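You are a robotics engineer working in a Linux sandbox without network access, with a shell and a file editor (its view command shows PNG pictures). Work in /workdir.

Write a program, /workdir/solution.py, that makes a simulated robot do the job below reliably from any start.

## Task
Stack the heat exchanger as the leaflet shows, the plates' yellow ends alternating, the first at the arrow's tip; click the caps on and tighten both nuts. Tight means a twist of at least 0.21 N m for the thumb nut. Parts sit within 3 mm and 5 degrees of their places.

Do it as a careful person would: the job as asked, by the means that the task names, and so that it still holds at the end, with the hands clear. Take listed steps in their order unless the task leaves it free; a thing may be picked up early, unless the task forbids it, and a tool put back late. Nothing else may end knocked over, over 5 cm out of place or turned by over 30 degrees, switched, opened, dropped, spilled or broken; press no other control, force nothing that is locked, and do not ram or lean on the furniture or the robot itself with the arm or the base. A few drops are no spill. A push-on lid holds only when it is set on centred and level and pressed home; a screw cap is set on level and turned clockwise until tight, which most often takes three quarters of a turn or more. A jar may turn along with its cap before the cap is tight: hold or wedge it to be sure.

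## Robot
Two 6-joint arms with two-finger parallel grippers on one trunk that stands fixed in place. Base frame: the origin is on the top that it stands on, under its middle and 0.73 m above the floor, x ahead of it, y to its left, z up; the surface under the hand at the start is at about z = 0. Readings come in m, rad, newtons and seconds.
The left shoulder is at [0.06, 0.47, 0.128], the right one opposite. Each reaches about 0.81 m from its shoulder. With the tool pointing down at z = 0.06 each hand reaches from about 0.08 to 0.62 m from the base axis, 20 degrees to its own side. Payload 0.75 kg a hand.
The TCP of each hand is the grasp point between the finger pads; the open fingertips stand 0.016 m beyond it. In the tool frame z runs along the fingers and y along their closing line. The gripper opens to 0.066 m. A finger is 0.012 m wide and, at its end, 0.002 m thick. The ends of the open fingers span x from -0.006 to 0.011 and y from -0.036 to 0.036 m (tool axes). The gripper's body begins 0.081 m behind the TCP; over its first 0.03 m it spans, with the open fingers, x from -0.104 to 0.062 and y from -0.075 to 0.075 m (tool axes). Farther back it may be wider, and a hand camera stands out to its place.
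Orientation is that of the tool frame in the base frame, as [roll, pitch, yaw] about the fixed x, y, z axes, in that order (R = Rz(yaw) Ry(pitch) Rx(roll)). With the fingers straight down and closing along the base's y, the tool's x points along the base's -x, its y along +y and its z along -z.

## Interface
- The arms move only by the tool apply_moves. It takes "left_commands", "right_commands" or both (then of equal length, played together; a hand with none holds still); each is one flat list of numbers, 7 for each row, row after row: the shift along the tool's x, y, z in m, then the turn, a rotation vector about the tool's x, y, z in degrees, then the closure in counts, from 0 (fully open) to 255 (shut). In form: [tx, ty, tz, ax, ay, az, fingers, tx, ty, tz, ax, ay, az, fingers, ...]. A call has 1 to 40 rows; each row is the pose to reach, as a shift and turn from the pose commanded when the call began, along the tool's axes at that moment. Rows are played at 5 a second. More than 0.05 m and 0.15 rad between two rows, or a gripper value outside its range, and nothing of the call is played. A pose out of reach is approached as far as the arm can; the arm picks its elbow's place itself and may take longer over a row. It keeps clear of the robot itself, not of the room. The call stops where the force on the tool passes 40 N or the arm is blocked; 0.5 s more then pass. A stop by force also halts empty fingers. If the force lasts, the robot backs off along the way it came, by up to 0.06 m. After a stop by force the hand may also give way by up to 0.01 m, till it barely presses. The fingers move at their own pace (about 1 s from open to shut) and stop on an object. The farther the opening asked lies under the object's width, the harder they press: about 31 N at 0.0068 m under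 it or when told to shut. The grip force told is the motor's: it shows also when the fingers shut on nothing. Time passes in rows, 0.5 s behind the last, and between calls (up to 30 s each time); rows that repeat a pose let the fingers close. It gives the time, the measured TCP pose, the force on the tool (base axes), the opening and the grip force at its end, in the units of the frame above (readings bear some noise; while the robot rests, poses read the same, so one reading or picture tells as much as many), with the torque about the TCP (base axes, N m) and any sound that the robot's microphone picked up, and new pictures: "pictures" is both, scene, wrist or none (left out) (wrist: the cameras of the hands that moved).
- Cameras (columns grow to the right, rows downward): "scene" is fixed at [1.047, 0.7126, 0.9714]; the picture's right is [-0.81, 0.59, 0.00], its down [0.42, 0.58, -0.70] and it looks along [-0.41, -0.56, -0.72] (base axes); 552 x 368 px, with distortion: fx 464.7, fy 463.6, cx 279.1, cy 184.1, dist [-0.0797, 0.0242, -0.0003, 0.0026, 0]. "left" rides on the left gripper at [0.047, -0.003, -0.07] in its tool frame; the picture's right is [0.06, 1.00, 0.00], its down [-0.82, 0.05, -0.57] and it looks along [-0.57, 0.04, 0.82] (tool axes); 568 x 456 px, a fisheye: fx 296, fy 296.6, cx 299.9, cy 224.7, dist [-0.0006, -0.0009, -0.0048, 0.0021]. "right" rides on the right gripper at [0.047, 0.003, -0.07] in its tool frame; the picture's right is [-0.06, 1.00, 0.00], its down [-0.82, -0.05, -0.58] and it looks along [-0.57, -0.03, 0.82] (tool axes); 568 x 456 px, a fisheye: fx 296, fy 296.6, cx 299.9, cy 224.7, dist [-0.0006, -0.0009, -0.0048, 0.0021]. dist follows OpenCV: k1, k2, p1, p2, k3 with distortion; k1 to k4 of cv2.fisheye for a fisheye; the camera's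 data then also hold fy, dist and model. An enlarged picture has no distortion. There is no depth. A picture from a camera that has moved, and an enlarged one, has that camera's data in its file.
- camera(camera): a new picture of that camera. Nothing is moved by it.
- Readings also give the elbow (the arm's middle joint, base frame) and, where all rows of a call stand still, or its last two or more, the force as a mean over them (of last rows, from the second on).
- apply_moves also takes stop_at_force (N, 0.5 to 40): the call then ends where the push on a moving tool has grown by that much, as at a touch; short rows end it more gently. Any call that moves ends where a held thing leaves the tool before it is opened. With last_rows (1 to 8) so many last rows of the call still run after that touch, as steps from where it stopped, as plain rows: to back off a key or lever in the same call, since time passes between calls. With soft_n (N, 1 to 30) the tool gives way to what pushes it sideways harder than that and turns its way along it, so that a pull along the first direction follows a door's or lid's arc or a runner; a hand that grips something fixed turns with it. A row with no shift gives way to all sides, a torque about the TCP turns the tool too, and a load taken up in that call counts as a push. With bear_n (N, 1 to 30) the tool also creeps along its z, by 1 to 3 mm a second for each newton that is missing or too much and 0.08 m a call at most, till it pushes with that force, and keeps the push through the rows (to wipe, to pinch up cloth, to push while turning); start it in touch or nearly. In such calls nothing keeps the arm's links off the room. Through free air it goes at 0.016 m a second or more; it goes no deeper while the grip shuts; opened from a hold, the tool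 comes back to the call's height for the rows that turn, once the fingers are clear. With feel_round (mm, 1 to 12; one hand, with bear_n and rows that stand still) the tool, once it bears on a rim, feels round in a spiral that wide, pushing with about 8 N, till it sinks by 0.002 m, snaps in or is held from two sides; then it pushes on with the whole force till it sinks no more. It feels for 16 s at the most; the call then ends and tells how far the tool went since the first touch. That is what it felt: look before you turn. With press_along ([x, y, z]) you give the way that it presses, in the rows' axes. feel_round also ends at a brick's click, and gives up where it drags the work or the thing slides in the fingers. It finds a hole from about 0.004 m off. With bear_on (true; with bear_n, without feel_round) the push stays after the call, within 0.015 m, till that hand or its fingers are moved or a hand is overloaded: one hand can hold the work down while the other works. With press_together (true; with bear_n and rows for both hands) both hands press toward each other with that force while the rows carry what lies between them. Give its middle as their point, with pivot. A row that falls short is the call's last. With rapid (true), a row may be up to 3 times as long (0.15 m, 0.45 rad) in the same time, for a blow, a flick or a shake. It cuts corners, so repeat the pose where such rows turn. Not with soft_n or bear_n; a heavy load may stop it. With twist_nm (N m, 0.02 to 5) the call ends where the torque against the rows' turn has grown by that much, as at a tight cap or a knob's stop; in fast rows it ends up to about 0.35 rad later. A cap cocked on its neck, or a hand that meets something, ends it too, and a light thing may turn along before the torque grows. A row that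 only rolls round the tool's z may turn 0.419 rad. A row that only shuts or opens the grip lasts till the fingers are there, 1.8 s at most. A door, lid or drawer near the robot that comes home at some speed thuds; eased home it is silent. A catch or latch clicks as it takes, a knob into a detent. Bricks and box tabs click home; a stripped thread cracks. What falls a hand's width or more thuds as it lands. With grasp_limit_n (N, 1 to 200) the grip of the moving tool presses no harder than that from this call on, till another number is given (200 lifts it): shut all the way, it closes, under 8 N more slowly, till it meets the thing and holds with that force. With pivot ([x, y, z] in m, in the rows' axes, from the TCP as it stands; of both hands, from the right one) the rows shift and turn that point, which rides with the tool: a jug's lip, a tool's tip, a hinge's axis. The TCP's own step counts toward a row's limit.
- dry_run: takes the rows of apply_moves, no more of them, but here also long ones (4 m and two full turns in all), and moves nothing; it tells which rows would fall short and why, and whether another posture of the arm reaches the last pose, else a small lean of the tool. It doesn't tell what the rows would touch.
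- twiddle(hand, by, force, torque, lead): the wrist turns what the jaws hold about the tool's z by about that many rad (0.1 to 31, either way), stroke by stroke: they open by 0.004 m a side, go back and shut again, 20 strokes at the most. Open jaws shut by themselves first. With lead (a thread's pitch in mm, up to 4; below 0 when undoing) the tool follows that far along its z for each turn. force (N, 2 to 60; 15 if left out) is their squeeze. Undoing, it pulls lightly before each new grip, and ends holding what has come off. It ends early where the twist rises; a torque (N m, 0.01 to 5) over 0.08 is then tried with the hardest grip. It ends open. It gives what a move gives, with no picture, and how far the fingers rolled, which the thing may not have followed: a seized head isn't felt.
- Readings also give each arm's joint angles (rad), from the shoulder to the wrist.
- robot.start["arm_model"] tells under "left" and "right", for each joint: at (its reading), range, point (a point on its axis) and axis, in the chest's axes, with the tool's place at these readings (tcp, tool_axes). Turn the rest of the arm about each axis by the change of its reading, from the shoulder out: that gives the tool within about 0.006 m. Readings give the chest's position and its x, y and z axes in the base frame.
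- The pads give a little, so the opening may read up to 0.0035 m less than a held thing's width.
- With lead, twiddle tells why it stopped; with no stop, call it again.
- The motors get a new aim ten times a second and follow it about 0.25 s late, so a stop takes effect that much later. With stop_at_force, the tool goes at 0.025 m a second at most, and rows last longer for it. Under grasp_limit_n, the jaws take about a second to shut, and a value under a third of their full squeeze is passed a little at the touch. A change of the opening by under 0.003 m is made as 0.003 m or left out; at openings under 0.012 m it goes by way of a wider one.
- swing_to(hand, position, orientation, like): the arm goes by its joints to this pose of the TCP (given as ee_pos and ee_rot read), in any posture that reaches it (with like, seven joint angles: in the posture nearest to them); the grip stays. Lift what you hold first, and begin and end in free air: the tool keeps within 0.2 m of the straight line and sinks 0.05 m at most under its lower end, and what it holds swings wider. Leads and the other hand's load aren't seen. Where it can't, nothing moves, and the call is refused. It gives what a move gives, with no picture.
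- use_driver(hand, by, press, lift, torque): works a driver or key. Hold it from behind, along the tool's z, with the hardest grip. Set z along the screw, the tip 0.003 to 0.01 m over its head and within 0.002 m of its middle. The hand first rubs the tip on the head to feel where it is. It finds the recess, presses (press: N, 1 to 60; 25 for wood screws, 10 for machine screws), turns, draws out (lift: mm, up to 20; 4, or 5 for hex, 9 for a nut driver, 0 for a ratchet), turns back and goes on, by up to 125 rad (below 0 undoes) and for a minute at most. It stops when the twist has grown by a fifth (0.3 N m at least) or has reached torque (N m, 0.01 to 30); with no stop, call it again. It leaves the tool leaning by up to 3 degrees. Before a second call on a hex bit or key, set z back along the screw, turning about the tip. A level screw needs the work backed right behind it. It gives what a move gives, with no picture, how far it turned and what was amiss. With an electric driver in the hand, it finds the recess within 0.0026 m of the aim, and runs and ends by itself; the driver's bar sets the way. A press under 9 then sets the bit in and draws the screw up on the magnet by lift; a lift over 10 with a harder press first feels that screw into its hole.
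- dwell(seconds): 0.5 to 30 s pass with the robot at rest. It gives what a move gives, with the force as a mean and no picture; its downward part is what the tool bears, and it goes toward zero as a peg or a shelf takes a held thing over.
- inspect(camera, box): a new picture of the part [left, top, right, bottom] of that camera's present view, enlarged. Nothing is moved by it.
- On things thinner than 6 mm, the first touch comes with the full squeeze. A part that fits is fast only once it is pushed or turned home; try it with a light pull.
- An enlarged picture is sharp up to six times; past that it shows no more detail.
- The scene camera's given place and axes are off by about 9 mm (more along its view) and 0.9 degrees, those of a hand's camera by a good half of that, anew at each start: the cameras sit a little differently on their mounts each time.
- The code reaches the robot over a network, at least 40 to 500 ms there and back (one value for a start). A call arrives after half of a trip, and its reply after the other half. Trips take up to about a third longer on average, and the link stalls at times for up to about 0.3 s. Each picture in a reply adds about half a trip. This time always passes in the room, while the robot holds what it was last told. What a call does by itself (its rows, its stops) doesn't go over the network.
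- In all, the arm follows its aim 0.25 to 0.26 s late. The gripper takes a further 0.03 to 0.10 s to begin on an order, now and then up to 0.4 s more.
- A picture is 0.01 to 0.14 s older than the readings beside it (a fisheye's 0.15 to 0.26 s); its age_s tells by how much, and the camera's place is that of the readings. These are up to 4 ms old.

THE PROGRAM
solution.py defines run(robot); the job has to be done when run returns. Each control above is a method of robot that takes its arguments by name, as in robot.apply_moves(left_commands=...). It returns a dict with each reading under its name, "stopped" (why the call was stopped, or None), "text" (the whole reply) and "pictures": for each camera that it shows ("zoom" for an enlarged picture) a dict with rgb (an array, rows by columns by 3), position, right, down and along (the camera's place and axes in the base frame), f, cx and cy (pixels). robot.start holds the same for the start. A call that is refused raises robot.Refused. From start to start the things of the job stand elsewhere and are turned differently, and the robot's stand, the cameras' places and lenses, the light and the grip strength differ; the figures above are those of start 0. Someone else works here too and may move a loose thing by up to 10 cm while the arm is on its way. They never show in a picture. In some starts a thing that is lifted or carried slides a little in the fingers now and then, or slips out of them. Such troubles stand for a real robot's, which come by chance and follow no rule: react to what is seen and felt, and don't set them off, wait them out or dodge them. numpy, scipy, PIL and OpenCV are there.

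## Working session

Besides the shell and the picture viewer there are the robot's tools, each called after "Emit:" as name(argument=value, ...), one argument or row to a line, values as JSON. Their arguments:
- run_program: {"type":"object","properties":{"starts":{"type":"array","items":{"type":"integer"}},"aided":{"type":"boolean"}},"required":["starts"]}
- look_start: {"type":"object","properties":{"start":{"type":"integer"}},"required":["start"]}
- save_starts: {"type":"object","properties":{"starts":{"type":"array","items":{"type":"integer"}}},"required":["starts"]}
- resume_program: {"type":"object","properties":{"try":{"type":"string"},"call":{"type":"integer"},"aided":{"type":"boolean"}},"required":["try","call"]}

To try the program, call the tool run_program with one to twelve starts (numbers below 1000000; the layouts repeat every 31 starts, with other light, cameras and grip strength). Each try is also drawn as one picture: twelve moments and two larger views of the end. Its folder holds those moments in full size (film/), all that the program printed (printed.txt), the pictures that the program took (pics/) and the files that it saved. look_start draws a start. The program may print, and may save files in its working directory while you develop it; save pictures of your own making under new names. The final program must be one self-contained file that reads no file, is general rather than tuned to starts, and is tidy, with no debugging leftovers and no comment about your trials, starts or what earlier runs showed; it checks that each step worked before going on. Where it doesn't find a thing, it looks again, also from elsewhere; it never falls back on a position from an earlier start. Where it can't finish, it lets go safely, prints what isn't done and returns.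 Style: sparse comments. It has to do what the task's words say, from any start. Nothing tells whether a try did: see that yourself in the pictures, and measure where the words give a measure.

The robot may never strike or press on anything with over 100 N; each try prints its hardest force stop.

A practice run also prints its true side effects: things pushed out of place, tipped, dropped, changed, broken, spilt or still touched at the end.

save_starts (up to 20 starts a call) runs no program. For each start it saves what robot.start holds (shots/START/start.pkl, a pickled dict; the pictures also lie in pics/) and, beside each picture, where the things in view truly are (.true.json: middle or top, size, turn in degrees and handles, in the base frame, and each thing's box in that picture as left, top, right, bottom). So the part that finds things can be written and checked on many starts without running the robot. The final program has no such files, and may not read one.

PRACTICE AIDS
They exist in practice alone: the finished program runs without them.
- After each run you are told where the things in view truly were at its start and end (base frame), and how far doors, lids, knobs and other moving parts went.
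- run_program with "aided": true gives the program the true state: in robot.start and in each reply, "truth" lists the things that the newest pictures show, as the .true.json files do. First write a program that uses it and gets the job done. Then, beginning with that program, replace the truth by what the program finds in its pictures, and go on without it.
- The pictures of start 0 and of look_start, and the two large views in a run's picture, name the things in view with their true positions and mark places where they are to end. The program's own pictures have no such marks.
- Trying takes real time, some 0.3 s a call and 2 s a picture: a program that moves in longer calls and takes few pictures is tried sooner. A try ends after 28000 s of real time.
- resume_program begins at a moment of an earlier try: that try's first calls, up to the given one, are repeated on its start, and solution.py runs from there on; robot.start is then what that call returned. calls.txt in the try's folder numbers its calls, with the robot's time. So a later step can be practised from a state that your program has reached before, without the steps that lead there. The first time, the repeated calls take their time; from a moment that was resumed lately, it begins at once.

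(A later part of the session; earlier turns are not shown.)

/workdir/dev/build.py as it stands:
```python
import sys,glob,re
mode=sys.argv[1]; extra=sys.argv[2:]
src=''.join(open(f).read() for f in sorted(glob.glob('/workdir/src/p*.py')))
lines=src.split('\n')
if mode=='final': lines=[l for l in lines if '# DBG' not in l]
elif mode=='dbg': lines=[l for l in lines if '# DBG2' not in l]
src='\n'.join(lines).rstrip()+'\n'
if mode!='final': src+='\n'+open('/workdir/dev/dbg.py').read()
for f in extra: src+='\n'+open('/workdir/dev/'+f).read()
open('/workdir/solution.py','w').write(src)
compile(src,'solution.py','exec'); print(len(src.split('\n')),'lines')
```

Emit:
run_program(
  starts=[124,125,126,127,128,129,130,131,132,133,134,135],
  aided=true,
)

```text
start 124: the program ran to its end; ended at 1171 s after 453 calls; force stops 0; side effects: none; picture: runs/032_start124/film.png
truly, at the start (base frame, m): chevron plate middle [0.415, -0.13, 0.023], turned 180.0 degrees; chevron plate middle [0.415, -0.213, 0.023], turned 180.0 degrees; chevron plate middle [0.415, -0.296, 0.023], turned 0.0 degrees; chevron plate middle [0.415, -0.379, 0.023], turned 180.0 degrees; chevron plate middle [0.415, 0.19, 0.023], turned 0.0 degrees; chevron plate middle [0.415, 0.273, 0.023], turned 180.0 degrees; chevron plate middle [0.415, 0.356, 0.023], turned 0.0 degrees; chevron plate middle [0.415, 0.439, 0.023], turned 0.0 degrees; chevron plate middle [0.58, -0.07, 0.023], turned 90.0 degrees; cover plate middle [0.58, 0.13, 0.033], turned 90.0 degrees; spacer sleeve middle [0.555, -0.21, 0.025], turned 90.0 degrees; spacer sleeve middle [0.555, -0.265, 0.025], turned 90.0 degrees; thumb nut middle [0.555, -0.325, 0.019], turned 90.0 degrees; thumb nut middle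 [0.617, -0.325, 0.019], turned 90.0 degrees; port cap middle [0.55, 0.27, 0.021], turned 90.0 degrees; port cap middle [0.55, 0.325, 0.021], turned 90.0 degrees
truly, at the end (base frame, m): chevron plate middle [0.415, -0.13, 0.023], turned 180.0 degrees; chevron plate middle [0.415, -0.213, 0.023], turned 180.0 degrees; chevron plate middle [0.438, -0.139, 0.027], turned -45.0 degrees; chevron plate middle [0.415, -0.379, 0.023], turned 180.0 degrees; chevron plate middle [0.415, 0.19, 0.023], turned 0.0 degrees; chevron plate middle [0.416, 0.029, 0.032], turned -90.0 degrees; chevron plate middle [0.415, 0.356, 0.023], turned 0.0 degrees; chevron plate middle [0.414, 0.03, 0.028], turned 90.0 degrees; chevron plate middle [0.415, 0.03, 0.036], turned 91.0 degrees; cover plate middle [0.58, 0.13, 0.033], turned 90.0 degrees; spacer sleeve middle [0.555, -0.21, 0.025], turned 90.0 degrees; spacer sleeve middle [0.555, -0.265, 0.025], turned 90.0 degrees; thumb nut middle [0.555, -0.325, 0.019], turned 90.0 degrees; thumb nut middle [0.617, -0.325, 0.019], turned 90.0 degrees; port cap middle [0.55, 0.27, 0.021], turned 90.0 degrees; port cap middle [0.55, 0.325, 0.021], turned 90.0 degrees
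drops plate
fitted 3 tight [] t=1171 real 2177 cpu 365

start 125: the program ran to its end; ended at 1016 s after 322 calls; force stops 0; side effects: none; picture: runs/032_start125/film.png
truly, at the start (base frame, m): chevron plate middle [0.415, -0.13, 0.023], turned 180.0 degrees; chevron plate middle [0.415, -0.213, 0.023], turned 180.0 degrees; chevron plate middle [0.415, -0.296, 0.023], turned 0.0 degrees; chevron plate middle [0.415, -0.379, 0.023], turned 180.0 degrees; chevron plate middle [0.415, 0.19, 0.023], turned 0.0 degrees; chevron plate middle [0.415, 0.273, 0.023], turned 180.0 degrees; chevron plate middle [0.415, 0.356, 0.023], turned 0.0 degrees; chevron plate middle [0.415, 0.439, 0.023], turned 0.0 degrees; chevron plate middle [0.58, -0.07, 0.023], turned 90.0 degrees; cover plate middle [0.58, 0.13, 0.033], turned 90.0 degrees; spacer sleeve middle [0.555, -0.21, 0.025], turned 90.0 degrees; spacer sleeve middle [0.555, -0.265, 0.025], turned 90.0 degrees; thumb nut middle [0.555, -0.325, 0.019], turned 90.0 degrees; thumb nut middle [0.617, -0.325, 0.019], turned 90.0 degrees; port cap middle [0.55, 0.27, 0.021], turned 90.0 degrees; port cap middle [0.55, 0.325, 0.021], turned 90.0 degrees
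truly, at the end (base frame, m): chevron plate middle [0.415, -0.13, 0.023], turned 180.0 degrees; chevron plate middle [0.415, -0.213, 0.023], turned 180.0 degrees; chevron plate middle [0.415, -0.296, 0.023], turned 0.0 degrees; chevron plate middle [0.415, -0.379, 0.023], turned 180.0 degrees; chevron plate middle [0.415, 0.19, 0.023], turned 0.0 degrees; chevron plate middle [0.415, 0.273, 0.023], turned 180.0 degrees; chevron plate middle [0.415, 0.356, 0.023], turned 0.0 degrees; chevron plate middle [0.413, 0.035, 0.117], turned 89.0 degrees; chevron plate middle [0.58, -0.07, 0.023], turned 90.0 degrees; cover plate middle [0.58, 0.13, 0.033], turned 90.0 degrees; spacer sleeve middle [0.555, -0.21, 0.025], turned 90.0 degrees; spacer sleeve middle [0.555, -0.265, 0.025], turned 90.0 degrees; thumb nut middle [0.555, -0.325, 0.019], turned 90.0 degrees; thumb nut middle [0.617, -0.325, 0.019], turned 90.0 degrees; port cap middle [0.55, 0.27, 0.021], turned 90.0 degrees; port cap middle [0.55, 0.325, 0.021], turned 90.0 degrees
drops plate
fitted 0 tight [] t=1015 real 1956 cpu 352

start 126: the program ran to its end; ended at 1481 s after 708 calls; force stops 0; side effects: none; picture: runs/032_start126/film.png
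truly, at the start (base frame, m): chevron plate middle [0.415, -0.13, 0.023], turned 180.0 degrees; chevron plate middle [0.415, -0.213, 0.023], turned 180.0 degrees; chevron plate middle [0.415, -0.296, 0.023], turned 0.0 degrees; chevron plate middle [0.415, -0.379, 0.023], turned 180.0 degrees; chevron plate middle [0.415, 0.19, 0.023], turned 0.0 degrees; chevron plate middle [0.415, 0.273, 0.023], turned 180.0 degrees; chevron plate middle [0.415, 0.356, 0.023], turned 0.0 degrees; chevron plate middle [0.415, 0.439, 0.023], turned 0.0 degrees; chevron plate middle [0.58, -0.07, 0.023], turned 90.0 degrees; cover plate middle [0.58, 0.13, 0.033], turned 90.0 degrees; spacer sleeve middle [0.555, -0.21, 0.025], turned 90.0 degrees; spacer sleeve middle [0.555, -0.265, 0.025], turned 90.0 degrees; thumb nut middle [0.555, -0.325, 0.019], turned 90.0 degrees; thumb nut middle [0.617, -0.325, 0.019], turned 90.0 degrees; port cap middle [0.55, 0.27, 0.021], turned 90.0 degrees; port cap middle [0.55, 0.325, 0.021], turned 90.0 degrees
truly, at the end (base frame, m): chevron plate middle [0.416, 0.03, 0.048], turned -90.0 degrees; chevron plate middle [0.415, 0.029, 0.056], turned -90.0 degrees; chevron plate middle [0.415, 0.03, 0.04], turned -90.0 degrees; chevron plate middle [0.416, 0.03, 0.044], turned 90.0 degrees; chevron plate middle [0.416, 0.029, 0.06], turned 90.0 degrees; chevron plate middle [0.415, 0.03, 0.032], turned -90.0 degrees; chevron plate middle [0.416, 0.03, 0.052], turned 90.0 degrees; chevron plate middle [0.414, 0.029, 0.028], turned 90.0 degrees; chevron plate middle [0.416, 0.03, 0.036], turned 90.0 degrees; cover plate middle [0.415, 0.03, 0.074], turned 90.0 degrees; spacer sleeve middle [0.531, -0.016, 0.021], turned -177.0 degrees;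 spacer sleeve middle [0.415, -0.04, 0.085], turned -15.0 degrees; thumb nut middle [0.555, -0.325, 0.019], turned 90.0 degrees; thumb nut middle [0.617, -0.325, 0.019], turned 90.0 degrees; port cap middle [0.401, -0.007, 0.081], turned -122.0 degrees; port cap middle [0.429, 0.067, 0.081], turned -14.0 degrees
drops cap
fitted 15 tight [1, 1, 1, 1, 0] t=1481 real 2563 cpu 221

start 127: the program ran to its end; ended at 831 s after 288 calls; force stops 0; side effects: none; picture: runs/032_start127/film.png
truly, at the start (base frame, m): chevron plate middle [0.415, -0.13, 0.023], turned 180.0 degrees; chevron plate middle [0.415, -0.213, 0.023], turned 180.0 degrees; chevron plate middle [0.415, -0.296, 0.023], turned 0.0 degrees; chevron plate middle [0.415, -0.379, 0.023], turned 180.0 degrees; chevron plate middle [0.415, 0.19, 0.023], turned 0.0 degrees; chevron plate middle [0.415, 0.273, 0.023], turned 180.0 degrees; chevron plate middle [0.415, 0.356, 0.023], turned 0.0 degrees; chevron plate middle [0.415, 0.439, 0.023], turned 0.0 degrees; chevron plate middle [0.58, -0.07, 0.023], turned 90.0 degrees; cover plate middle [0.58, 0.13, 0.033], turned 90.0 degrees; spacer sleeve middle [0.555, -0.21, 0.025], turned 90.0 degrees; spacer sleeve middle [0.555, -0.265, 0.025], turned 90.0 degrees; thumb nut middle [0.555, -0.325, 0.019], turned 90.0 degrees; thumb nut middle [0.617, -0.325, 0.019], turned 90.0 degrees; port cap middle [0.55, 0.27, 0.021], turned 90.0 degrees; port cap middle [0.55, 0.325, 0.021], turned 90.0 degrees
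truly, at the end (base frame, m): chevron plate middle [0.415, -0.13, 0.023], turned 180.0 degrees; chevron plate middle [0.415, -0.213, 0.023], turned 180.0 degrees; chevron plate middle [0.415, -0.296, 0.023], turned 0.0 degrees; chevron plate middle [0.415, -0.379, 0.023], turned 180.0 degrees; chevron plate middle [0.415, 0.19, 0.023], turned 0.0 degrees; chevron plate middle [0.416, 0.04, 0.117], turned -93.0 degrees; chevron plate middle [0.415, 0.356, 0.023], turned 0.0 degrees; chevron plate middle [0.415, 0.03, 0.028], turned 90.0 degrees; chevron plate middle [0.58, -0.07, 0.023], turned 90.0 degrees; cover plate middle [0.58, 0.13, 0.033], turned 90.0 degrees; spacer sleeve middle [0.555, -0.21, 0.025], turned 90.0 degrees; spacer sleeve middle [0.555, -0.265, 0.025], turned 90.0 degrees; thumb nut middle [0.555, -0.325, 0.019], turned 90.0 degrees; thumb nut middle [0.617, -0.325, 0.019], turned 90.0 degrees; port cap middle [0.55, 0.27, 0.021], turned 90.0 degrees; port cap middle [0.55, 0.325, 0.021], turned 90.0 degrees
drops plate
fitted 1 tight [] t=831 real 1760 cpu 312

start 128: the program ran to its end; ended at 934 s after 439 calls; force stops 0; side effects: none; picture: runs/032_start128/film.png
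truly, at the start (base frame, m): chevron plate middle [0.415, -0.13, 0.023], turned 180.0 degrees; chevron plate middle [0.415, -0.213, 0.023], turned 180.0 degrees; chevron plate middle [0.415, -0.296, 0.023], turned 0.0 degrees; chevron plate middle [0.415, -0.379, 0.023], turned 180.0 degrees; chevron plate middle [0.415, 0.19, 0.023], turned 0.0 degrees; chevron plate middle [0.415, 0.273, 0.023], turned 180.0 degrees; chevron plate middle [0.415, 0.356, 0.023], turned 0.0 degrees; chevron plate middle [0.415, 0.439, 0.023], turned 0.0 degrees; chevron plate middle [0.58, -0.07, 0.023], turned 90.0 degrees; cover plate middle [0.58, 0.13, 0.033], turned 90.0 degrees; spacer sleeve middle [0.555, -0.21, 0.025], turned 90.0 degrees; spacer sleeve middle [0.555, -0.265, 0.025], turned 90.0 degrees; thumb nut middle [0.555, -0.325, 0.019], turned 90.0 degrees; thumb nut middle [0.617, -0.325, 0.019], turned 90.0 degrees; port cap middle [0.55, 0.27, 0.021], turned 90.0 degrees; port cap middle [0.55, 0.325, 0.021], turned 90.0 degrees
truly, at the end (base frame, m): chevron plate middle [0.416, 0.029, 0.056], turned -90.0 degrees; chevron plate middle [0.416, 0.03, 0.04], turned -90.0 degrees; chevron plate middle [0.414, 0.03, 0.048], turned -90.0 degrees; chevron plate middle [0.414, 0.029, 0.044], turned 90.0 degrees; chevron plate middle [0.415, 0.03, 0.06], turned 90.0 degrees; chevron plate middle [0.414, 0.029, 0.032], turned -90.0 degrees; chevron plate middle [0.414, 0.03, 0.052], turned 90.0 degrees; chevron plate middle [0.416, 0.03, 0.028], turned 90.0 degrees; chevron plate middle [0.414, 0.03, 0.036], turned 90.0 degrees; cover plate middle [0.415, 0.03, 0.074], turned 90.0 degrees; spacer sleeve middle [0.555, -0.21, 0.025], turned 90.0 degrees; spacer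 sleeve middle [0.555, -0.265, 0.025], turned 90.0 degrees; thumb nut middle [0.555, -0.325, 0.019], turned 90.0 degrees; thumb nut middle [0.617, -0.325, 0.019], turned 90.0 degrees; port cap middle [0.429, -0.007, 0.081], turned 121.0 degrees; port cap middle [0.459, 0.065, 0.021], turned -49.0 degrees
drops cap
fitted 13 tight [1, 1, 1] t=934 real 2047 cpu 186

start 129: the program ran to its end; ended at 1464 s after 717 calls; force stops 0; side effects: hx cap1 on the floor; picture: runs/032_start129/film.png
truly, at the start (base frame, m): chevron plate middle [0.415, -0.13, 0.023], turned 180.0 degrees; chevron plate middle [0.415, -0.213, 0.023], turned 180.0 degrees; chevron plate middle [0.415, -0.296, 0.023], turned 0.0 degrees; chevron plate middle [0.415, -0.379, 0.023], turned 180.0 degrees; chevron plate middle [0.415, 0.19, 0.023], turned 0.0 degrees; chevron plate middle [0.415, 0.273, 0.023], turned 180.0 degrees; chevron plate middle [0.415, 0.356, 0.023], turned 0.0 degrees; chevron plate middle [0.415, 0.439, 0.023], turned 0.0 degrees; chevron plate middle [0.58, -0.07, 0.023], turned 90.0 degrees; cover plate middle [0.58, 0.13, 0.033], turned 90.0 degrees; spacer sleeve middle [0.555, -0.21, 0.025], turned 90.0 degrees; spacer sleeve middle [0.555, -0.265, 0.025], turned 90.0 degrees; thumb nut middle [0.555, -0.325, 0.019], turned 90.0 degrees; thumb nut middle [0.617, -0.325, 0.019], turned 90.0 degrees; port cap middle [0.55, 0.27, 0.021], turned 90.0 degrees; port cap middle [0.55, 0.325, 0.021], turned 90.0 degrees
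truly, at the end (base frame, m): chevron plate middle [0.415, 0.029, 0.048], turned -90.0 degrees; chevron plate middle [0.415, 0.029, 0.056], turned -90.0 degrees; chevron plate middle [0.415, 0.03, 0.04], turned -90.0 degrees; chevron plate middle [0.415, 0.03, 0.044], turned 90.0 degrees; chevron plate middle [0.415, 0.03, 0.06], turned 90.0 degrees; chevron plate middle [0.415, 0.029, 0.032], turned -90.0 degrees; chevron plate middle [0.415, 0.03, 0.052], turned 90.0 degrees; chevron plate middle [0.416, 0.029, 0.028], turned 90.0 degrees; chevron plate middle [0.414, 0.031, 0.036], turned 90.0 degrees; cover plate middle [0.415, 0.031, 0.074], turned 90.0 degrees; spacer sleeve middle [0.555, -0.21, 0.025], turned 90.0 degrees; spacer sleeve middle [0.555, -0.265, 0.025], turned 90.0 degrees; thumb nut middle [0.555, -0.325, 0.019], turned 90.0 degrees; thumb nut middle [0.617, -0.325, 0.019], turned 90.0 degrees; port cap middle [0.4, -0.006, 0.081], turned -87.0 degrees; port cap middle [0.428, -0.006, 0.081], turned 77.0 degrees
drops cap
fitted 13 tight [1, 1, 1] t=1464 real 2567 cpu 242

start 130: the program ran to its end; ended at 1135 s after 619 calls; force stops 0; side effects: none; picture: runs/032_start130/film.png
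truly, at the start (base frame, m): chevron plate middle [0.415, -0.13, 0.023], turned 180.0 degrees; chevron plate middle [0.415, -0.213, 0.023], turned 180.0 degrees; chevron plate middle [0.415, -0.296, 0.023], turned 0.0 degrees; chevron plate middle [0.415, -0.379, 0.023], turned 180.0 degrees; chevron plate middle [0.415, 0.19, 0.023], turned 0.0 degrees; chevron plate middle [0.415, 0.273, 0.023], turned 180.0 degrees; chevron plate middle [0.415, 0.356, 0.023], turned 0.0 degrees; chevron plate middle [0.415, 0.439, 0.023], turned 0.0 degrees; chevron plate middle [0.58, -0.07, 0.023], turned 90.0 degrees; cover plate middle [0.58, 0.13, 0.033], turned 90.0 degrees; spacer sleeve middle [0.555, -0.21, 0.025], turned 90.0 degrees; spacer sleeve middle [0.555, -0.265, 0.025], turned 90.0 degrees; thumb nut middle [0.555, -0.325, 0.019], turned 90.0 degrees; thumb nut middle [0.617, -0.325, 0.019], turned 90.0 degrees; port cap middle [0.55, 0.27, 0.021], turned 90.0 degrees; port cap middle [0.55, 0.325, 0.021], turned 90.0 degrees
truly, at the end (base frame, m): chevron plate middle [0.415, 0.029, 0.048], turned -90.0 degrees; chevron plate middle [0.415, 0.029, 0.056], turned -90.0 degrees; chevron plate middle [0.415, 0.03, 0.04], turned -90.0 degrees; chevron plate middle [0.415, 0.029, 0.044], turned 90.0 degrees; chevron plate middle [0.415, 0.03, 0.06], turned 90.0 degrees; chevron plate middle [0.415, 0.03, 0.032], turned -90.0 degrees; chevron plate middle [0.415, 0.03, 0.052], turned 90.0 degrees; chevron plate middle [0.416, 0.029, 0.028], turned 90.0 degrees; chevron plate middle [0.415, 0.03, 0.036], turned 90.0 degrees; cover plate middle [0.415, 0.03, 0.074], turned 90.0 degrees; spacer sleeve middle [0.415, 0.1, 0.085], turned -162.0 degrees; spacer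 sleeve middle [0.415, -0.04, 0.085], turned 15.0 degrees; thumb nut middle [0.415, 0.1, 0.111], turned -94.0 degrees; thumb nut middle [0.415, -0.04, 0.111], turned 135.0 degrees; port cap middle [0.401, -0.007, 0.081], turned -148.0 degrees; port cap middle [0.429, 0.067, 0.081], turned 48.0 degrees
drops cap
fitted 18 tight [1, 1, 1, 1, 0, 0, 0, 0] t=1135 real 2297 cpu 197

start 131: the program ran to its end; ended at 944 s after 360 calls; force stops 0; side effects: none; picture: runs/032_start131/film.png
truly, at the start (base frame, m): chevron plate middle [0.415, -0.13, 0.023], turned 180.0 degrees; chevron plate middle [0.415, -0.213, 0.023], turned 180.0 degrees; chevron plate middle [0.415, -0.296, 0.023], turned 0.0 degrees; chevron plate middle [0.415, -0.379, 0.023], turned 180.0 degrees; chevron plate middle [0.415, 0.19, 0.023], turned 0.0 degrees; chevron plate middle [0.415, 0.273, 0.023], turned 180.0 degrees; chevron plate middle [0.415, 0.356, 0.023], turned 0.0 degrees; chevron plate middle [0.415, 0.439, 0.023], turned 0.0 degrees; chevron plate middle [0.58, -0.07, 0.023], turned 90.0 degrees; cover plate middle [0.58, 0.13, 0.033], turned 90.0 degrees; spacer sleeve middle [0.555, -0.21, 0.025], turned 90.0 degrees; spacer sleeve middle [0.555, -0.265, 0.025], turned 90.0 degrees; thumb nut middle [0.555, -0.325, 0.019], turned 90.0 degrees; thumb nut middle [0.617, -0.325, 0.019], turned 90.0 degrees; port cap middle [0.55, 0.27, 0.021], turned 90.0 degrees; port cap middle [0.55, 0.325, 0.021], turned 90.0 degrees
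truly, at the end (base frame, m): chevron plate middle [0.416, -0.13, 0.023], turned 180.0 degrees; chevron plate middle [0.425, -0.168, 0.026], turned 137.0 degrees; chevron plate middle [0.415, -0.297, 0.023], turned -1.0 degrees; chevron plate middle [0.415, -0.379, 0.023], turned 180.0 degrees; chevron plate middle [0.415, 0.19, 0.023], turned 0.0 degrees; chevron plate middle [0.414, 0.029, 0.032], turned -90.0 degrees; chevron plate middle [0.415, 0.356, 0.023], turned 0.0 degrees; chevron plate middle [0.416, 0.029, 0.028], turned 90.0 degrees; chevron plate middle [0.415, 0.03, 0.036], turned 90.0 degrees; cover plate middle [0.58, 0.13, 0.033], turned 90.0 degrees; spacer sleeve middle [0.555, -0.21, 0.025], turned 90.0 degrees; spacer sleeve middle [0.555, -0.265, 0.025], turned 90.0 degrees; thumb nut middle [0.555, -0.325, 0.019], turned 90.0 degrees; thumb nut middle [0.617, -0.325, 0.019], turned 90.0 degrees; port cap middle [0.55, 0.27, 0.021], turned 90.0 degrees; port cap middle [0.55, 0.325, 0.021], turned 90.0 degrees
drops plate
fitted 3 tight [] t=944 real 1905 cpu 293

start 132: the program ran to its end; ended at 635 s after 205 calls; force stops 0; side effects: hx frame tipped; picture: runs/032_start132/film.png
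truly, at the start (base frame, m): chevron plate middle [0.415, -0.13, 0.023], turned 180.0 degrees; chevron plate middle [0.415, -0.213, 0.023], turned 180.0 degrees; chevron plate middle [0.415, -0.296, 0.023], turned 0.0 degrees; chevron plate middle [0.415, -0.379, 0.023], turned 180.0 degrees; chevron plate middle [0.415, 0.19, 0.023], turned 0.0 degrees; chevron plate middle [0.415, 0.273, 0.023], turned 180.0 degrees; chevron plate middle [0.415, 0.356, 0.023], turned 0.0 degrees; chevron plate middle [0.415, 0.439, 0.023], turned 0.0 degrees; chevron plate middle [0.58, -0.07, 0.023], turned 90.0 degrees; cover plate middle [0.58, 0.13, 0.033], turned 90.0 degrees; spacer sleeve middle [0.555, -0.21, 0.025], turned 90.0 degrees; spacer sleeve middle [0.555, -0.265, 0.025], turned 90.0 degrees; thumb nut middle [0.555, -0.325, 0.019], turned 90.0 degrees; thumb nut middle [0.617, -0.325, 0.019], turned 90.0 degrees; port cap middle [0.55, 0.27, 0.021], turned 90.0 degrees; port cap middle [0.55, 0.325, 0.021], turned 90.0 degrees
truly, at the end (base frame, m): chevron plate middle [0.415, -0.13, 0.023], turned 180.0 degrees; chevron plate middle [0.415, -0.213, 0.023], turned 180.0 degrees; chevron plate middle [0.415, -0.296, 0.023], turned 0.0 degrees; chevron plate middle [0.415, -0.379, 0.023], turned 180.0 degrees; chevron plate middle [0.416, 0.187, 0.048], turned 3.0 degrees; chevron plate middle [0.415, 0.273, 0.023], turned 180.0 degrees; chevron plate middle [0.415, 0.356, 0.023], turned 0.0 degrees; chevron plate middle [0.424, 0.429, 0.023], turned 4.0 degrees; chevron plate middle [0.58, -0.07, 0.023], turned 90.0 degrees; cover plate middle [0.58, 0.13, 0.033], turned 90.0 degrees; spacer sleeve middle [0.555, -0.21, 0.025], turned 90.0 degrees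; spacer sleeve middle [0.555, -0.265, 0.025], turned 90.0 degrees; thumb nut middle [0.555, -0.325, 0.019], turned 90.0 degrees; thumb nut middle [0.617, -0.325, 0.019], turned 90.0 degrees; port cap middle [0.55, 0.27, 0.021], turned 90.0 degrees; port cap middle [0.55, 0.325, 0.021], turned 90.0 degrees
drops plate
fitted 0 tight [] t=634 real 1389 cpu 220

start 133: the program ran to its end; ended at 1164 s after 441 calls; force stops 0; side effects: none; picture: runs/032_start133/film.png
truly, at the start (base frame, m): chevron plate middle [0.415, -0.13, 0.023], turned 180.0 degrees; chevron plate middle [0.415, -0.213, 0.023], turned 180.0 degrees; chevron plate middle [0.415, -0.296, 0.023], turned 0.0 degrees; chevron plate middle [0.415, -0.379, 0.023], turned 180.0 degrees; chevron plate middle [0.415, 0.19, 0.023], turned 0.0 degrees; chevron plate middle [0.415, 0.273, 0.023], turned 180.0 degrees; chevron plate middle [0.415, 0.356, 0.023], turned 0.0 degrees; chevron plate middle [0.415, 0.439, 0.023], turned 0.0 degrees; chevron plate middle [0.58, -0.07, 0.023], turned 90.0 degrees; cover plate middle [0.58, 0.13, 0.033], turned 90.0 degrees; spacer sleeve middle [0.555, -0.21, 0.025], turned 90.0 degrees; spacer sleeve middle [0.555, -0.265, 0.025], turned 90.0 degrees; thumb nut middle [0.555, -0.325, 0.019], turned 90.0 degrees; thumb nut middle [0.617, -0.325, 0.019], turned 90.0 degrees; port cap middle [0.55, 0.27, 0.021], turned 90.0 degrees; port cap middle [0.55, 0.325, 0.021], turned 90.0 degrees
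truly, at the end (base frame, m): chevron plate middle [0.415, -0.13, 0.023], turned -180.0 degrees; chevron plate middle [0.416, -0.212, 0.023], turned 180.0 degrees; chevron plate middle [0.441, -0.151, 0.027], turned -34.0 degrees; chevron plate middle [0.415, -0.379, 0.023], turned 180.0 degrees; chevron plate middle [0.415, 0.03, 0.04], turned -90.0 degrees; chevron plate middle [0.415, 0.029, 0.032], turned -90.0 degrees; chevron plate middle [0.416, 0.029, 0.036], turned 90.0 degrees; chevron plate middle [0.416, 0.03, 0.028], turned 90.0 degrees; chevron plate middle [0.487, -0.007, 0.014], turned 89.0 degrees; cover plate middle [0.58, 0.13, 0.033], turned 90.0 degrees; spacer sleeve middle [0.555, -0.21, 0.025], turned 90.0 degrees; spacer sleeve middle [0.555, -0.265, 0.025], turned 90.0 degrees; thumb nut middle [0.555, -0.325, 0.019], turned 90.0 degrees; thumb nut middle [0.617, -0.325, 0.019], turned 90.0 degrees; port cap middle [0.55, 0.27, 0.021], turned 90.0 degrees; port cap middle [0.55, 0.325, 0.021], turned 90.0 degrees
drops plate
fitted 4 tight [] t=1164 real 2190 cpu 329

start 134: the program ran to its end; ended at 1392 s after 442 calls; force stops 0; side effects: none; picture: runs/032_start134/film.png
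truly, at the start (base frame, m): chevron plate middle [0.415, -0.13, 0.023], turned 180.0 degrees; chevron plate middle [0.415, -0.213, 0.023], turned 180.0 degrees; chevron plate middle [0.415, -0.296, 0.023], turned 0.0 degrees; chevron plate middle [0.415, -0.379, 0.023], turned 180.0 degrees; chevron plate middle [0.415, 0.19, 0.023], turned 0.0 degrees; chevron plate middle [0.415, 0.273, 0.023], turned 180.0 degrees; chevron plate middle [0.415, 0.356, 0.023], turned 0.0 degrees; chevron plate middle [0.415, 0.439, 0.023], turned 0.0 degrees; chevron plate middle [0.58, -0.07, 0.023], turned 90.0 degrees; cover plate middle [0.58, 0.13, 0.033], turned 90.0 degrees; spacer sleeve middle [0.555, -0.21, 0.025], turned 90.0 degrees; spacer sleeve middle [0.555, -0.265, 0.025], turned 90.0 degrees; thumb nut middle [0.555, -0.325, 0.019], turned 90.0 degrees; thumb nut middle [0.617, -0.325, 0.019], turned 90.0 degrees; port cap middle [0.55, 0.27, 0.021], turned 90.0 degrees; port cap middle [0.55, 0.325, 0.021], turned 90.0 degrees
truly, at the end (base frame, m): chevron plate middle [0.415, -0.13, 0.023], turned 180.0 degrees; chevron plate middle [0.415, -0.213, 0.023], turned 180.0 degrees; chevron plate middle [0.415, -0.296, 0.023], turned 0.0 degrees; chevron plate middle [0.415, -0.379, 0.023], turned 180.0 degrees; chevron plate middle [0.415, 0.029, 0.028], turned 90.0 degrees; chevron plate middle [0.415, 0.273, 0.023], turned 180.0 degrees; chevron plate middle [0.415, 0.356, 0.023], turned 0.0 degrees; chevron plate middle [0.451, 0.346, 0.027], turned 25.0 degrees; chevron plate middle [0.58, -0.07, 0.023], turned 90.0 degrees; cover plate middle [0.58, 0.13, 0.033], turned 90.0 degrees; spacer sleeve middle [0.555, -0.21, 0.025], turned 90.0 degrees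; spacer sleeve middle [0.555, -0.265, 0.025], turned 90.0 degrees; thumb nut middle [0.555, -0.325, 0.019], turned 90.0 degrees; thumb nut middle [0.617, -0.325, 0.019], turned 90.0 degrees; port cap middle [0.55, 0.27, 0.021], turned 90.0 degrees; port cap middle [0.55, 0.325, 0.021], turned 90.0 degrees
drops plate
fitted 1 tight [] t=1392 real 2383 cpu 446

start 135: the program ran to its end; ended at 1381 s after 619 calls; force stops 0; side effects: none; picture: runs/032_start135/film.png
truly, at the start (base frame, m): chevron plate middle [0.415, -0.13, 0.023], turned 180.0 degrees; chevron plate middle [0.415, -0.213, 0.023], turned 180.0 degrees; chevron plate middle [0.415, -0.296, 0.023], turned 0.0 degrees; chevron plate middle [0.415, -0.379, 0.023], turned 180.0 degrees; chevron plate middle [0.415, 0.19, 0.023], turned 0.0 degrees; chevron plate middle [0.415, 0.273, 0.023], turned 180.0 degrees; chevron plate middle [0.415, 0.356, 0.023], turned 0.0 degrees; chevron plate middle [0.415, 0.439, 0.023], turned 0.0 degrees; chevron plate middle [0.58, -0.07, 0.023], turned 90.0 degrees; cover plate middle [0.58, 0.13, 0.033], turned 90.0 degrees; spacer sleeve middle [0.555, -0.21, 0.025], turned 90.0 degrees; spacer sleeve middle [0.555, -0.265, 0.025], turned 90.0 degrees; thumb nut middle [0.555, -0.325, 0.019], turned 90.0 degrees; thumb nut middle [0.617, -0.325, 0.019], turned 90.0 degrees; port cap middle [0.55, 0.27, 0.021], turned 90.0 degrees; port cap middle [0.55, 0.325, 0.021], turned 90.0 degrees
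truly, at the end (base frame, m): chevron plate middle [0.415, 0.03, 0.048], turned -90.0 degrees; chevron plate middle [0.416, 0.029, 0.056], turned -90.0 degrees; chevron plate middle [0.415, 0.03, 0.04], turned -90.0 degrees; chevron plate middle [0.416, 0.03, 0.044], turned 90.0 degrees; chevron plate middle [0.416, 0.03, 0.06], turned 90.0 degrees; chevron plate middle [0.415, 0.031, 0.032], turned -90.0 degrees; chevron plate middle [0.416, 0.031, 0.052], turned 90.0 degrees; chevron plate middle [0.416, 0.031, 0.028], turned 90.0 degrees; chevron plate middle [0.415, 0.03, 0.036], turned 90.0 degrees; cover plate middle [0.416, 0.03, 0.074], turned 90.0 degrees; spacer sleeve middle [0.555, -0.21, 0.025], turned 90.0 degrees; spacer sleeve middle [0.555, -0.265, 0.025], turned 90.0 degrees; thumb nut middle [0.555, -0.325, 0.019], turned 90.0 degrees; thumb nut middle [0.617, -0.325, 0.019], turned 90.0 degrees; port cap middle [0.55, 0.27, 0.021], turned 90.0 degrees; port cap middle [0.402, -0.007, 0.081], turned -138.0 degrees
drops cap
fitted 12 tight [1, 1] t=1381 real 2436 cpu 225
```

```bash
cd /workdir && python3 dev/build.py final && for s in 124 125 126 127 128 129 130 131 132 133 134 135; do echo "== $s"; grep -E "^DROP|TROUBLE|Not done|Error" runs/032_start$s/out.txt | grep -v "let fall" | sed -E 's/TROUBLE call ([0-9]+) t=[0-9]+ pic ([0-9]+) step ([0-9]+) (left|right) at \[[^]]*\]:/  T \1 p\2 s\3/; s/ y-?[0-9.]+ t[0-9.]+\]/]/' | cut -c1-130; done
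```

```text
1428 lines
== 124
DROP plate 0 row 2 at [453.2 389.4 67.3]: [0.416, 0.436, 0.023] tilt 0
DROP plate 1 row 6 at [444.3 196.9 139.4]: [0.423, 0.234, 0.026] tilt 4
DROP plate 2 row 2 at [581.6 -111.4 68.8]: [0.575, -0.075, 0.023] tilt 0
DROP plate 3 row 11 at [454.1 -101.3 145.9]: [0.438, -0.139, 0.027] tilt 0
  T 251 p83 s3 a plate can't be found
  T 301 p106 s3 a plate can't be found
  T 351 p129 s3 a plate can't be found
  T 401 p152 s3 a plate can't be found
  T 451 p175 s3 a plate can't be found
Not done: fitting part 4 of 18, a plate, and all after it, as a plate can't be found.
== 125
DROP plate 0 row 24 at [418.6 38.4 134.4]: [0.413, 0.035, 0.117] tilt 0
  T 120 p50 s0 a plate can't be found
  T 170 p73 s0 a plate can't be found
  T 220 p96 s0 a plate can't be found
  T 270 p119 s0 a plate can't be found
  T 320 p142 s0 a plate can't be found
Not done: fitting part 1 of 18, a plate, and all after it, as a plate can't be found.
== 126
DROP cap 10 row 8 at [536.2 140.2 96.3]: 
DROP cap 11 row 19 at [492.7 128.8 105.1]: [0.517, 0.156, 0.021] tilt 0
DROP cap 12 row 14 at [430.9 67.8 122.2]: [0.429, 0.067, 0.082] tilt 0
DROP cap 13 row 1 at [598.2 340.2 63.9]: 
DROP sleeve 14 row 12 at [451.6 -80.3 155.7]: [0.485, -0.122, 0.025] tilt 0
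DROP sleeve 15 row 11 at [496.8 -41.2 116.2]: [0.518, -0.115, 0.021] tilt 90
  T 543 p161 s15 a sleeve can't be found
  T 593 p184 s15 a sleeve can't be found
  T 643 p207 s15 a sleeve can't be found
  T 693 p230 s15 a sleeve can't be found
  T 706 p235 s15 the sleeve is no longer where it was
Not done: fitting part 16 of 18, a sleeve, and all after it, as the sleeve is no longer where it was.
== 127
DROP plate 0 row 25 at [419.0 31.1 133.1]: [0.415, 0.03, 0.028] tilt 0
DROP plate 1 row 20 at [420.0 32.5 132.9]: [0.416, 0.04, 0.117] tilt 1
  T 136 p54 s1 a plate can't be found
  T 186 p77 s1 a plate can't be found
  T 236 p100 s1 a plate can't be found
  T 286 p123 s1 a plate can't be found
Not done: fitting part 2 of 18, a plate, and all after it, as a plate can't be found.
== 128
DROP cap 10 row 1 at [602.8 300.2 66.8]: 
DROP cap 11 row 29 at [436.1 41.4 128.1]: [0.459, 0.065, 0.021] tilt 0
DROP cap 12 row 8 at [540.5 196.1 105.9]: [0.555, 0.223, 0.021] tilt 0
  T 422 p124 s13 no cap can be brought to its seat
  T 425 p125 s13 no cap can be brought to its seat
  T 428 p126 s13 no cap can be brought to its seat
  T 431 p127 s13 no cap can be brought to its seat
  T 434 p128 s13 no cap can be brought to its seat
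  T 437 p129 s13 no cap can be brought to its seat
Not done: fitting part 14 of 18, a cap, and all after it, as no cap can be brought to its seat.
== 129
DROP cap 10 row 0 at [608.5 318.9 60.8]: 
DROP cap 11 row 0 at [557.9 320.7 60.5]: [0.557, 0.327, 0.021] tilt 0
DROP cap 12 row 8 at [540.1 192.4 101.5]: 
DROP cap 13 row 13 at [407.5 73.2 135.9]: [0.618, 0.578, 0.011] tilt 90
  T 515 p150 s13 a cap can't be found
  T 565 p173 s13 a cap can't be found
  T 615 p196 s13 a cap can't be found
  T 665 p219 s13 a cap can't be found
  T 715 p242 s13 a cap can't be found
Not done: fitting part 14 of 18, a cap, and all after it, as a cap can't be found.
== 130
DROP cap 10 row 20 at [431.2 2.5 113.1]: 
DROP cap 11 row 11 at [533.0 202.9 74.2]: [0.539, 0.246, 0.021] tilt 0
DROP cap 12 row 0 at [540.7 221.7 93.1]: [0.542, 0.245, 0.021] tilt 0
DROP cap 13 row 14 at [441.8 92.1 152.4]: 
DROP sleeve 14 row 18 at [471.2 -109.3 125.8]: [0.494, -0.137, 0.025] tilt 0
DROP sleeve 15 row 2 at [541.5 -172.3 123.8]: [0.551, -0.211, 0.025] tilt 0
DROP nut 16 row 17 at [420.5 -52.3 148.4]: [0.45, -0.08, 0.019] tilt 0
  T 560 p153 s16 the nut is no longer where it was
DROP nut 17 row 7 at [448.7 -96.2 148.8]: [0.449, -0.08, 0.019] tilt 0
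== 131
DROP plate 0 row 0 at [426.3 434.7 54.7]: [0.415, -0.379, 0.023] tilt 0; [0.415, 0.439, 0.023] tilt 0
DROP plate 1 row 4 at [433.5 220.1 123.3]: [0.415, -0.379, 0.023] tilt 0; [0.421, 0.253, 0.025] tilt 2
DROP plate 2 row 0 at [580.3 -95.8 47.8]: [0.415, -0.379, 0.023] tilt 0; [0.573, -0.073, 0.023] tilt 0
DROP plate 3 row 12 at [416.6 -159.7 93.3]: [0.419, -0.194, 0.026] tilt 2; [0.415, -0.379, 0.023] tilt 0
  T 201 p59 s3 the fingers missed the plate
  T 207 p61 s3 the plate is no longer where it was
  T 258 p84 s3 a plate can't be found
  T 308 p107 s3 a plate can't be found
  T 358 p130 s3 a plate can't be found
Not done: fitting part 4 of 18, a plate, and all after it, as a plate can't be found.
== 132
DROP plate 0 row 3 at [448.5 380.6 68.7]: [0.424, 0.429, 0.023] tilt 0
  T 89 p32 s0 the plate has slipped out
  T 92 p32 s0 the left arm was stopped in row 16 (left hand): the arm was blocked; the commanded pose is now the measured on
  T 103 p34 s0 the plate is no longer where it was
  T 153 p57 s0 a plate can't be found
  T 203 p80 s0 a plate can't be found
Not done: fitting part 1 of 18, a plate, and all after it, as a plate can't be found.
== 133
DROP plate 0 row 1 at [434.8 413.1 61.4]: [0.415, 0.439, 0.023] tilt 0
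DROP plate 1 row 6 at [435.8 204.1 137.7]: [0.423, 0.235, 0.026] tilt 4
DROP plate 2 row 11 at [440.6 -5.9 137.4]: [0.487, -0.007, 0.014] tilt 0
DROP plate 3 row 9 at [455.4 -130.5 134.9]: [0.433, -0.176, 0.027] tilt 0
  T 233 p66 s4 the fingers missed the plate
  T 239 p68 s4 the plate is no longer where it was
  T 289 p91 s4 a plate can't be found
  T 339 p114 s4 a plate can't be found
  T 389 p137 s4 a plate can't be found
  T 439 p160 s4 a plate can't be found
Not done: fitting part 5 of 18, a plate, and all after it, as a plate can't be found.
== 134
DROP plate 0 row 8 at [465.6 281.1 111.0]: [0.451, 0.346, 0.027] tilt 0
  T 119 p50 s0 a plate can't be found
  T 189 p79 s1 the plate is no longer where it was
  T 240 p102 s1 a plate can't be found
  T 290 p125 s1 a plate can't be found
  T 340 p148 s1 a plate can't be found
  T 390 p171 s1 a plate can't be found
  T 440 p194 s1 a plate can't be found
Not done: fitting part 2 of 18, a plate, and all after it, as a plate can't be found.
== 135
DROP cap 10 row 10 at [522.5 243.1 69.2]: 
DROP cap 11 row 19 at [489.2 133.6 103.1]: [0.55, 0.27, 0.021] tilt 0; [0.55, 0.325, 0.021] tilt 0
DROP cap 12 row 16 at [436.8 59.1 120.6]: 
  T 457 p141 s12 a cap can't be found
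  T 486 p153 s12 the left hand didn't get to where it was sent
  T 537 p176 s12 a cap can't be found
  T 566 p188 s12 the left hand didn't get to where it was sent
  T 617 p211 s12 a cap can't be found
Not done: fitting part 13 of 18, a cap, and all after it, as a cap can't be found.
```

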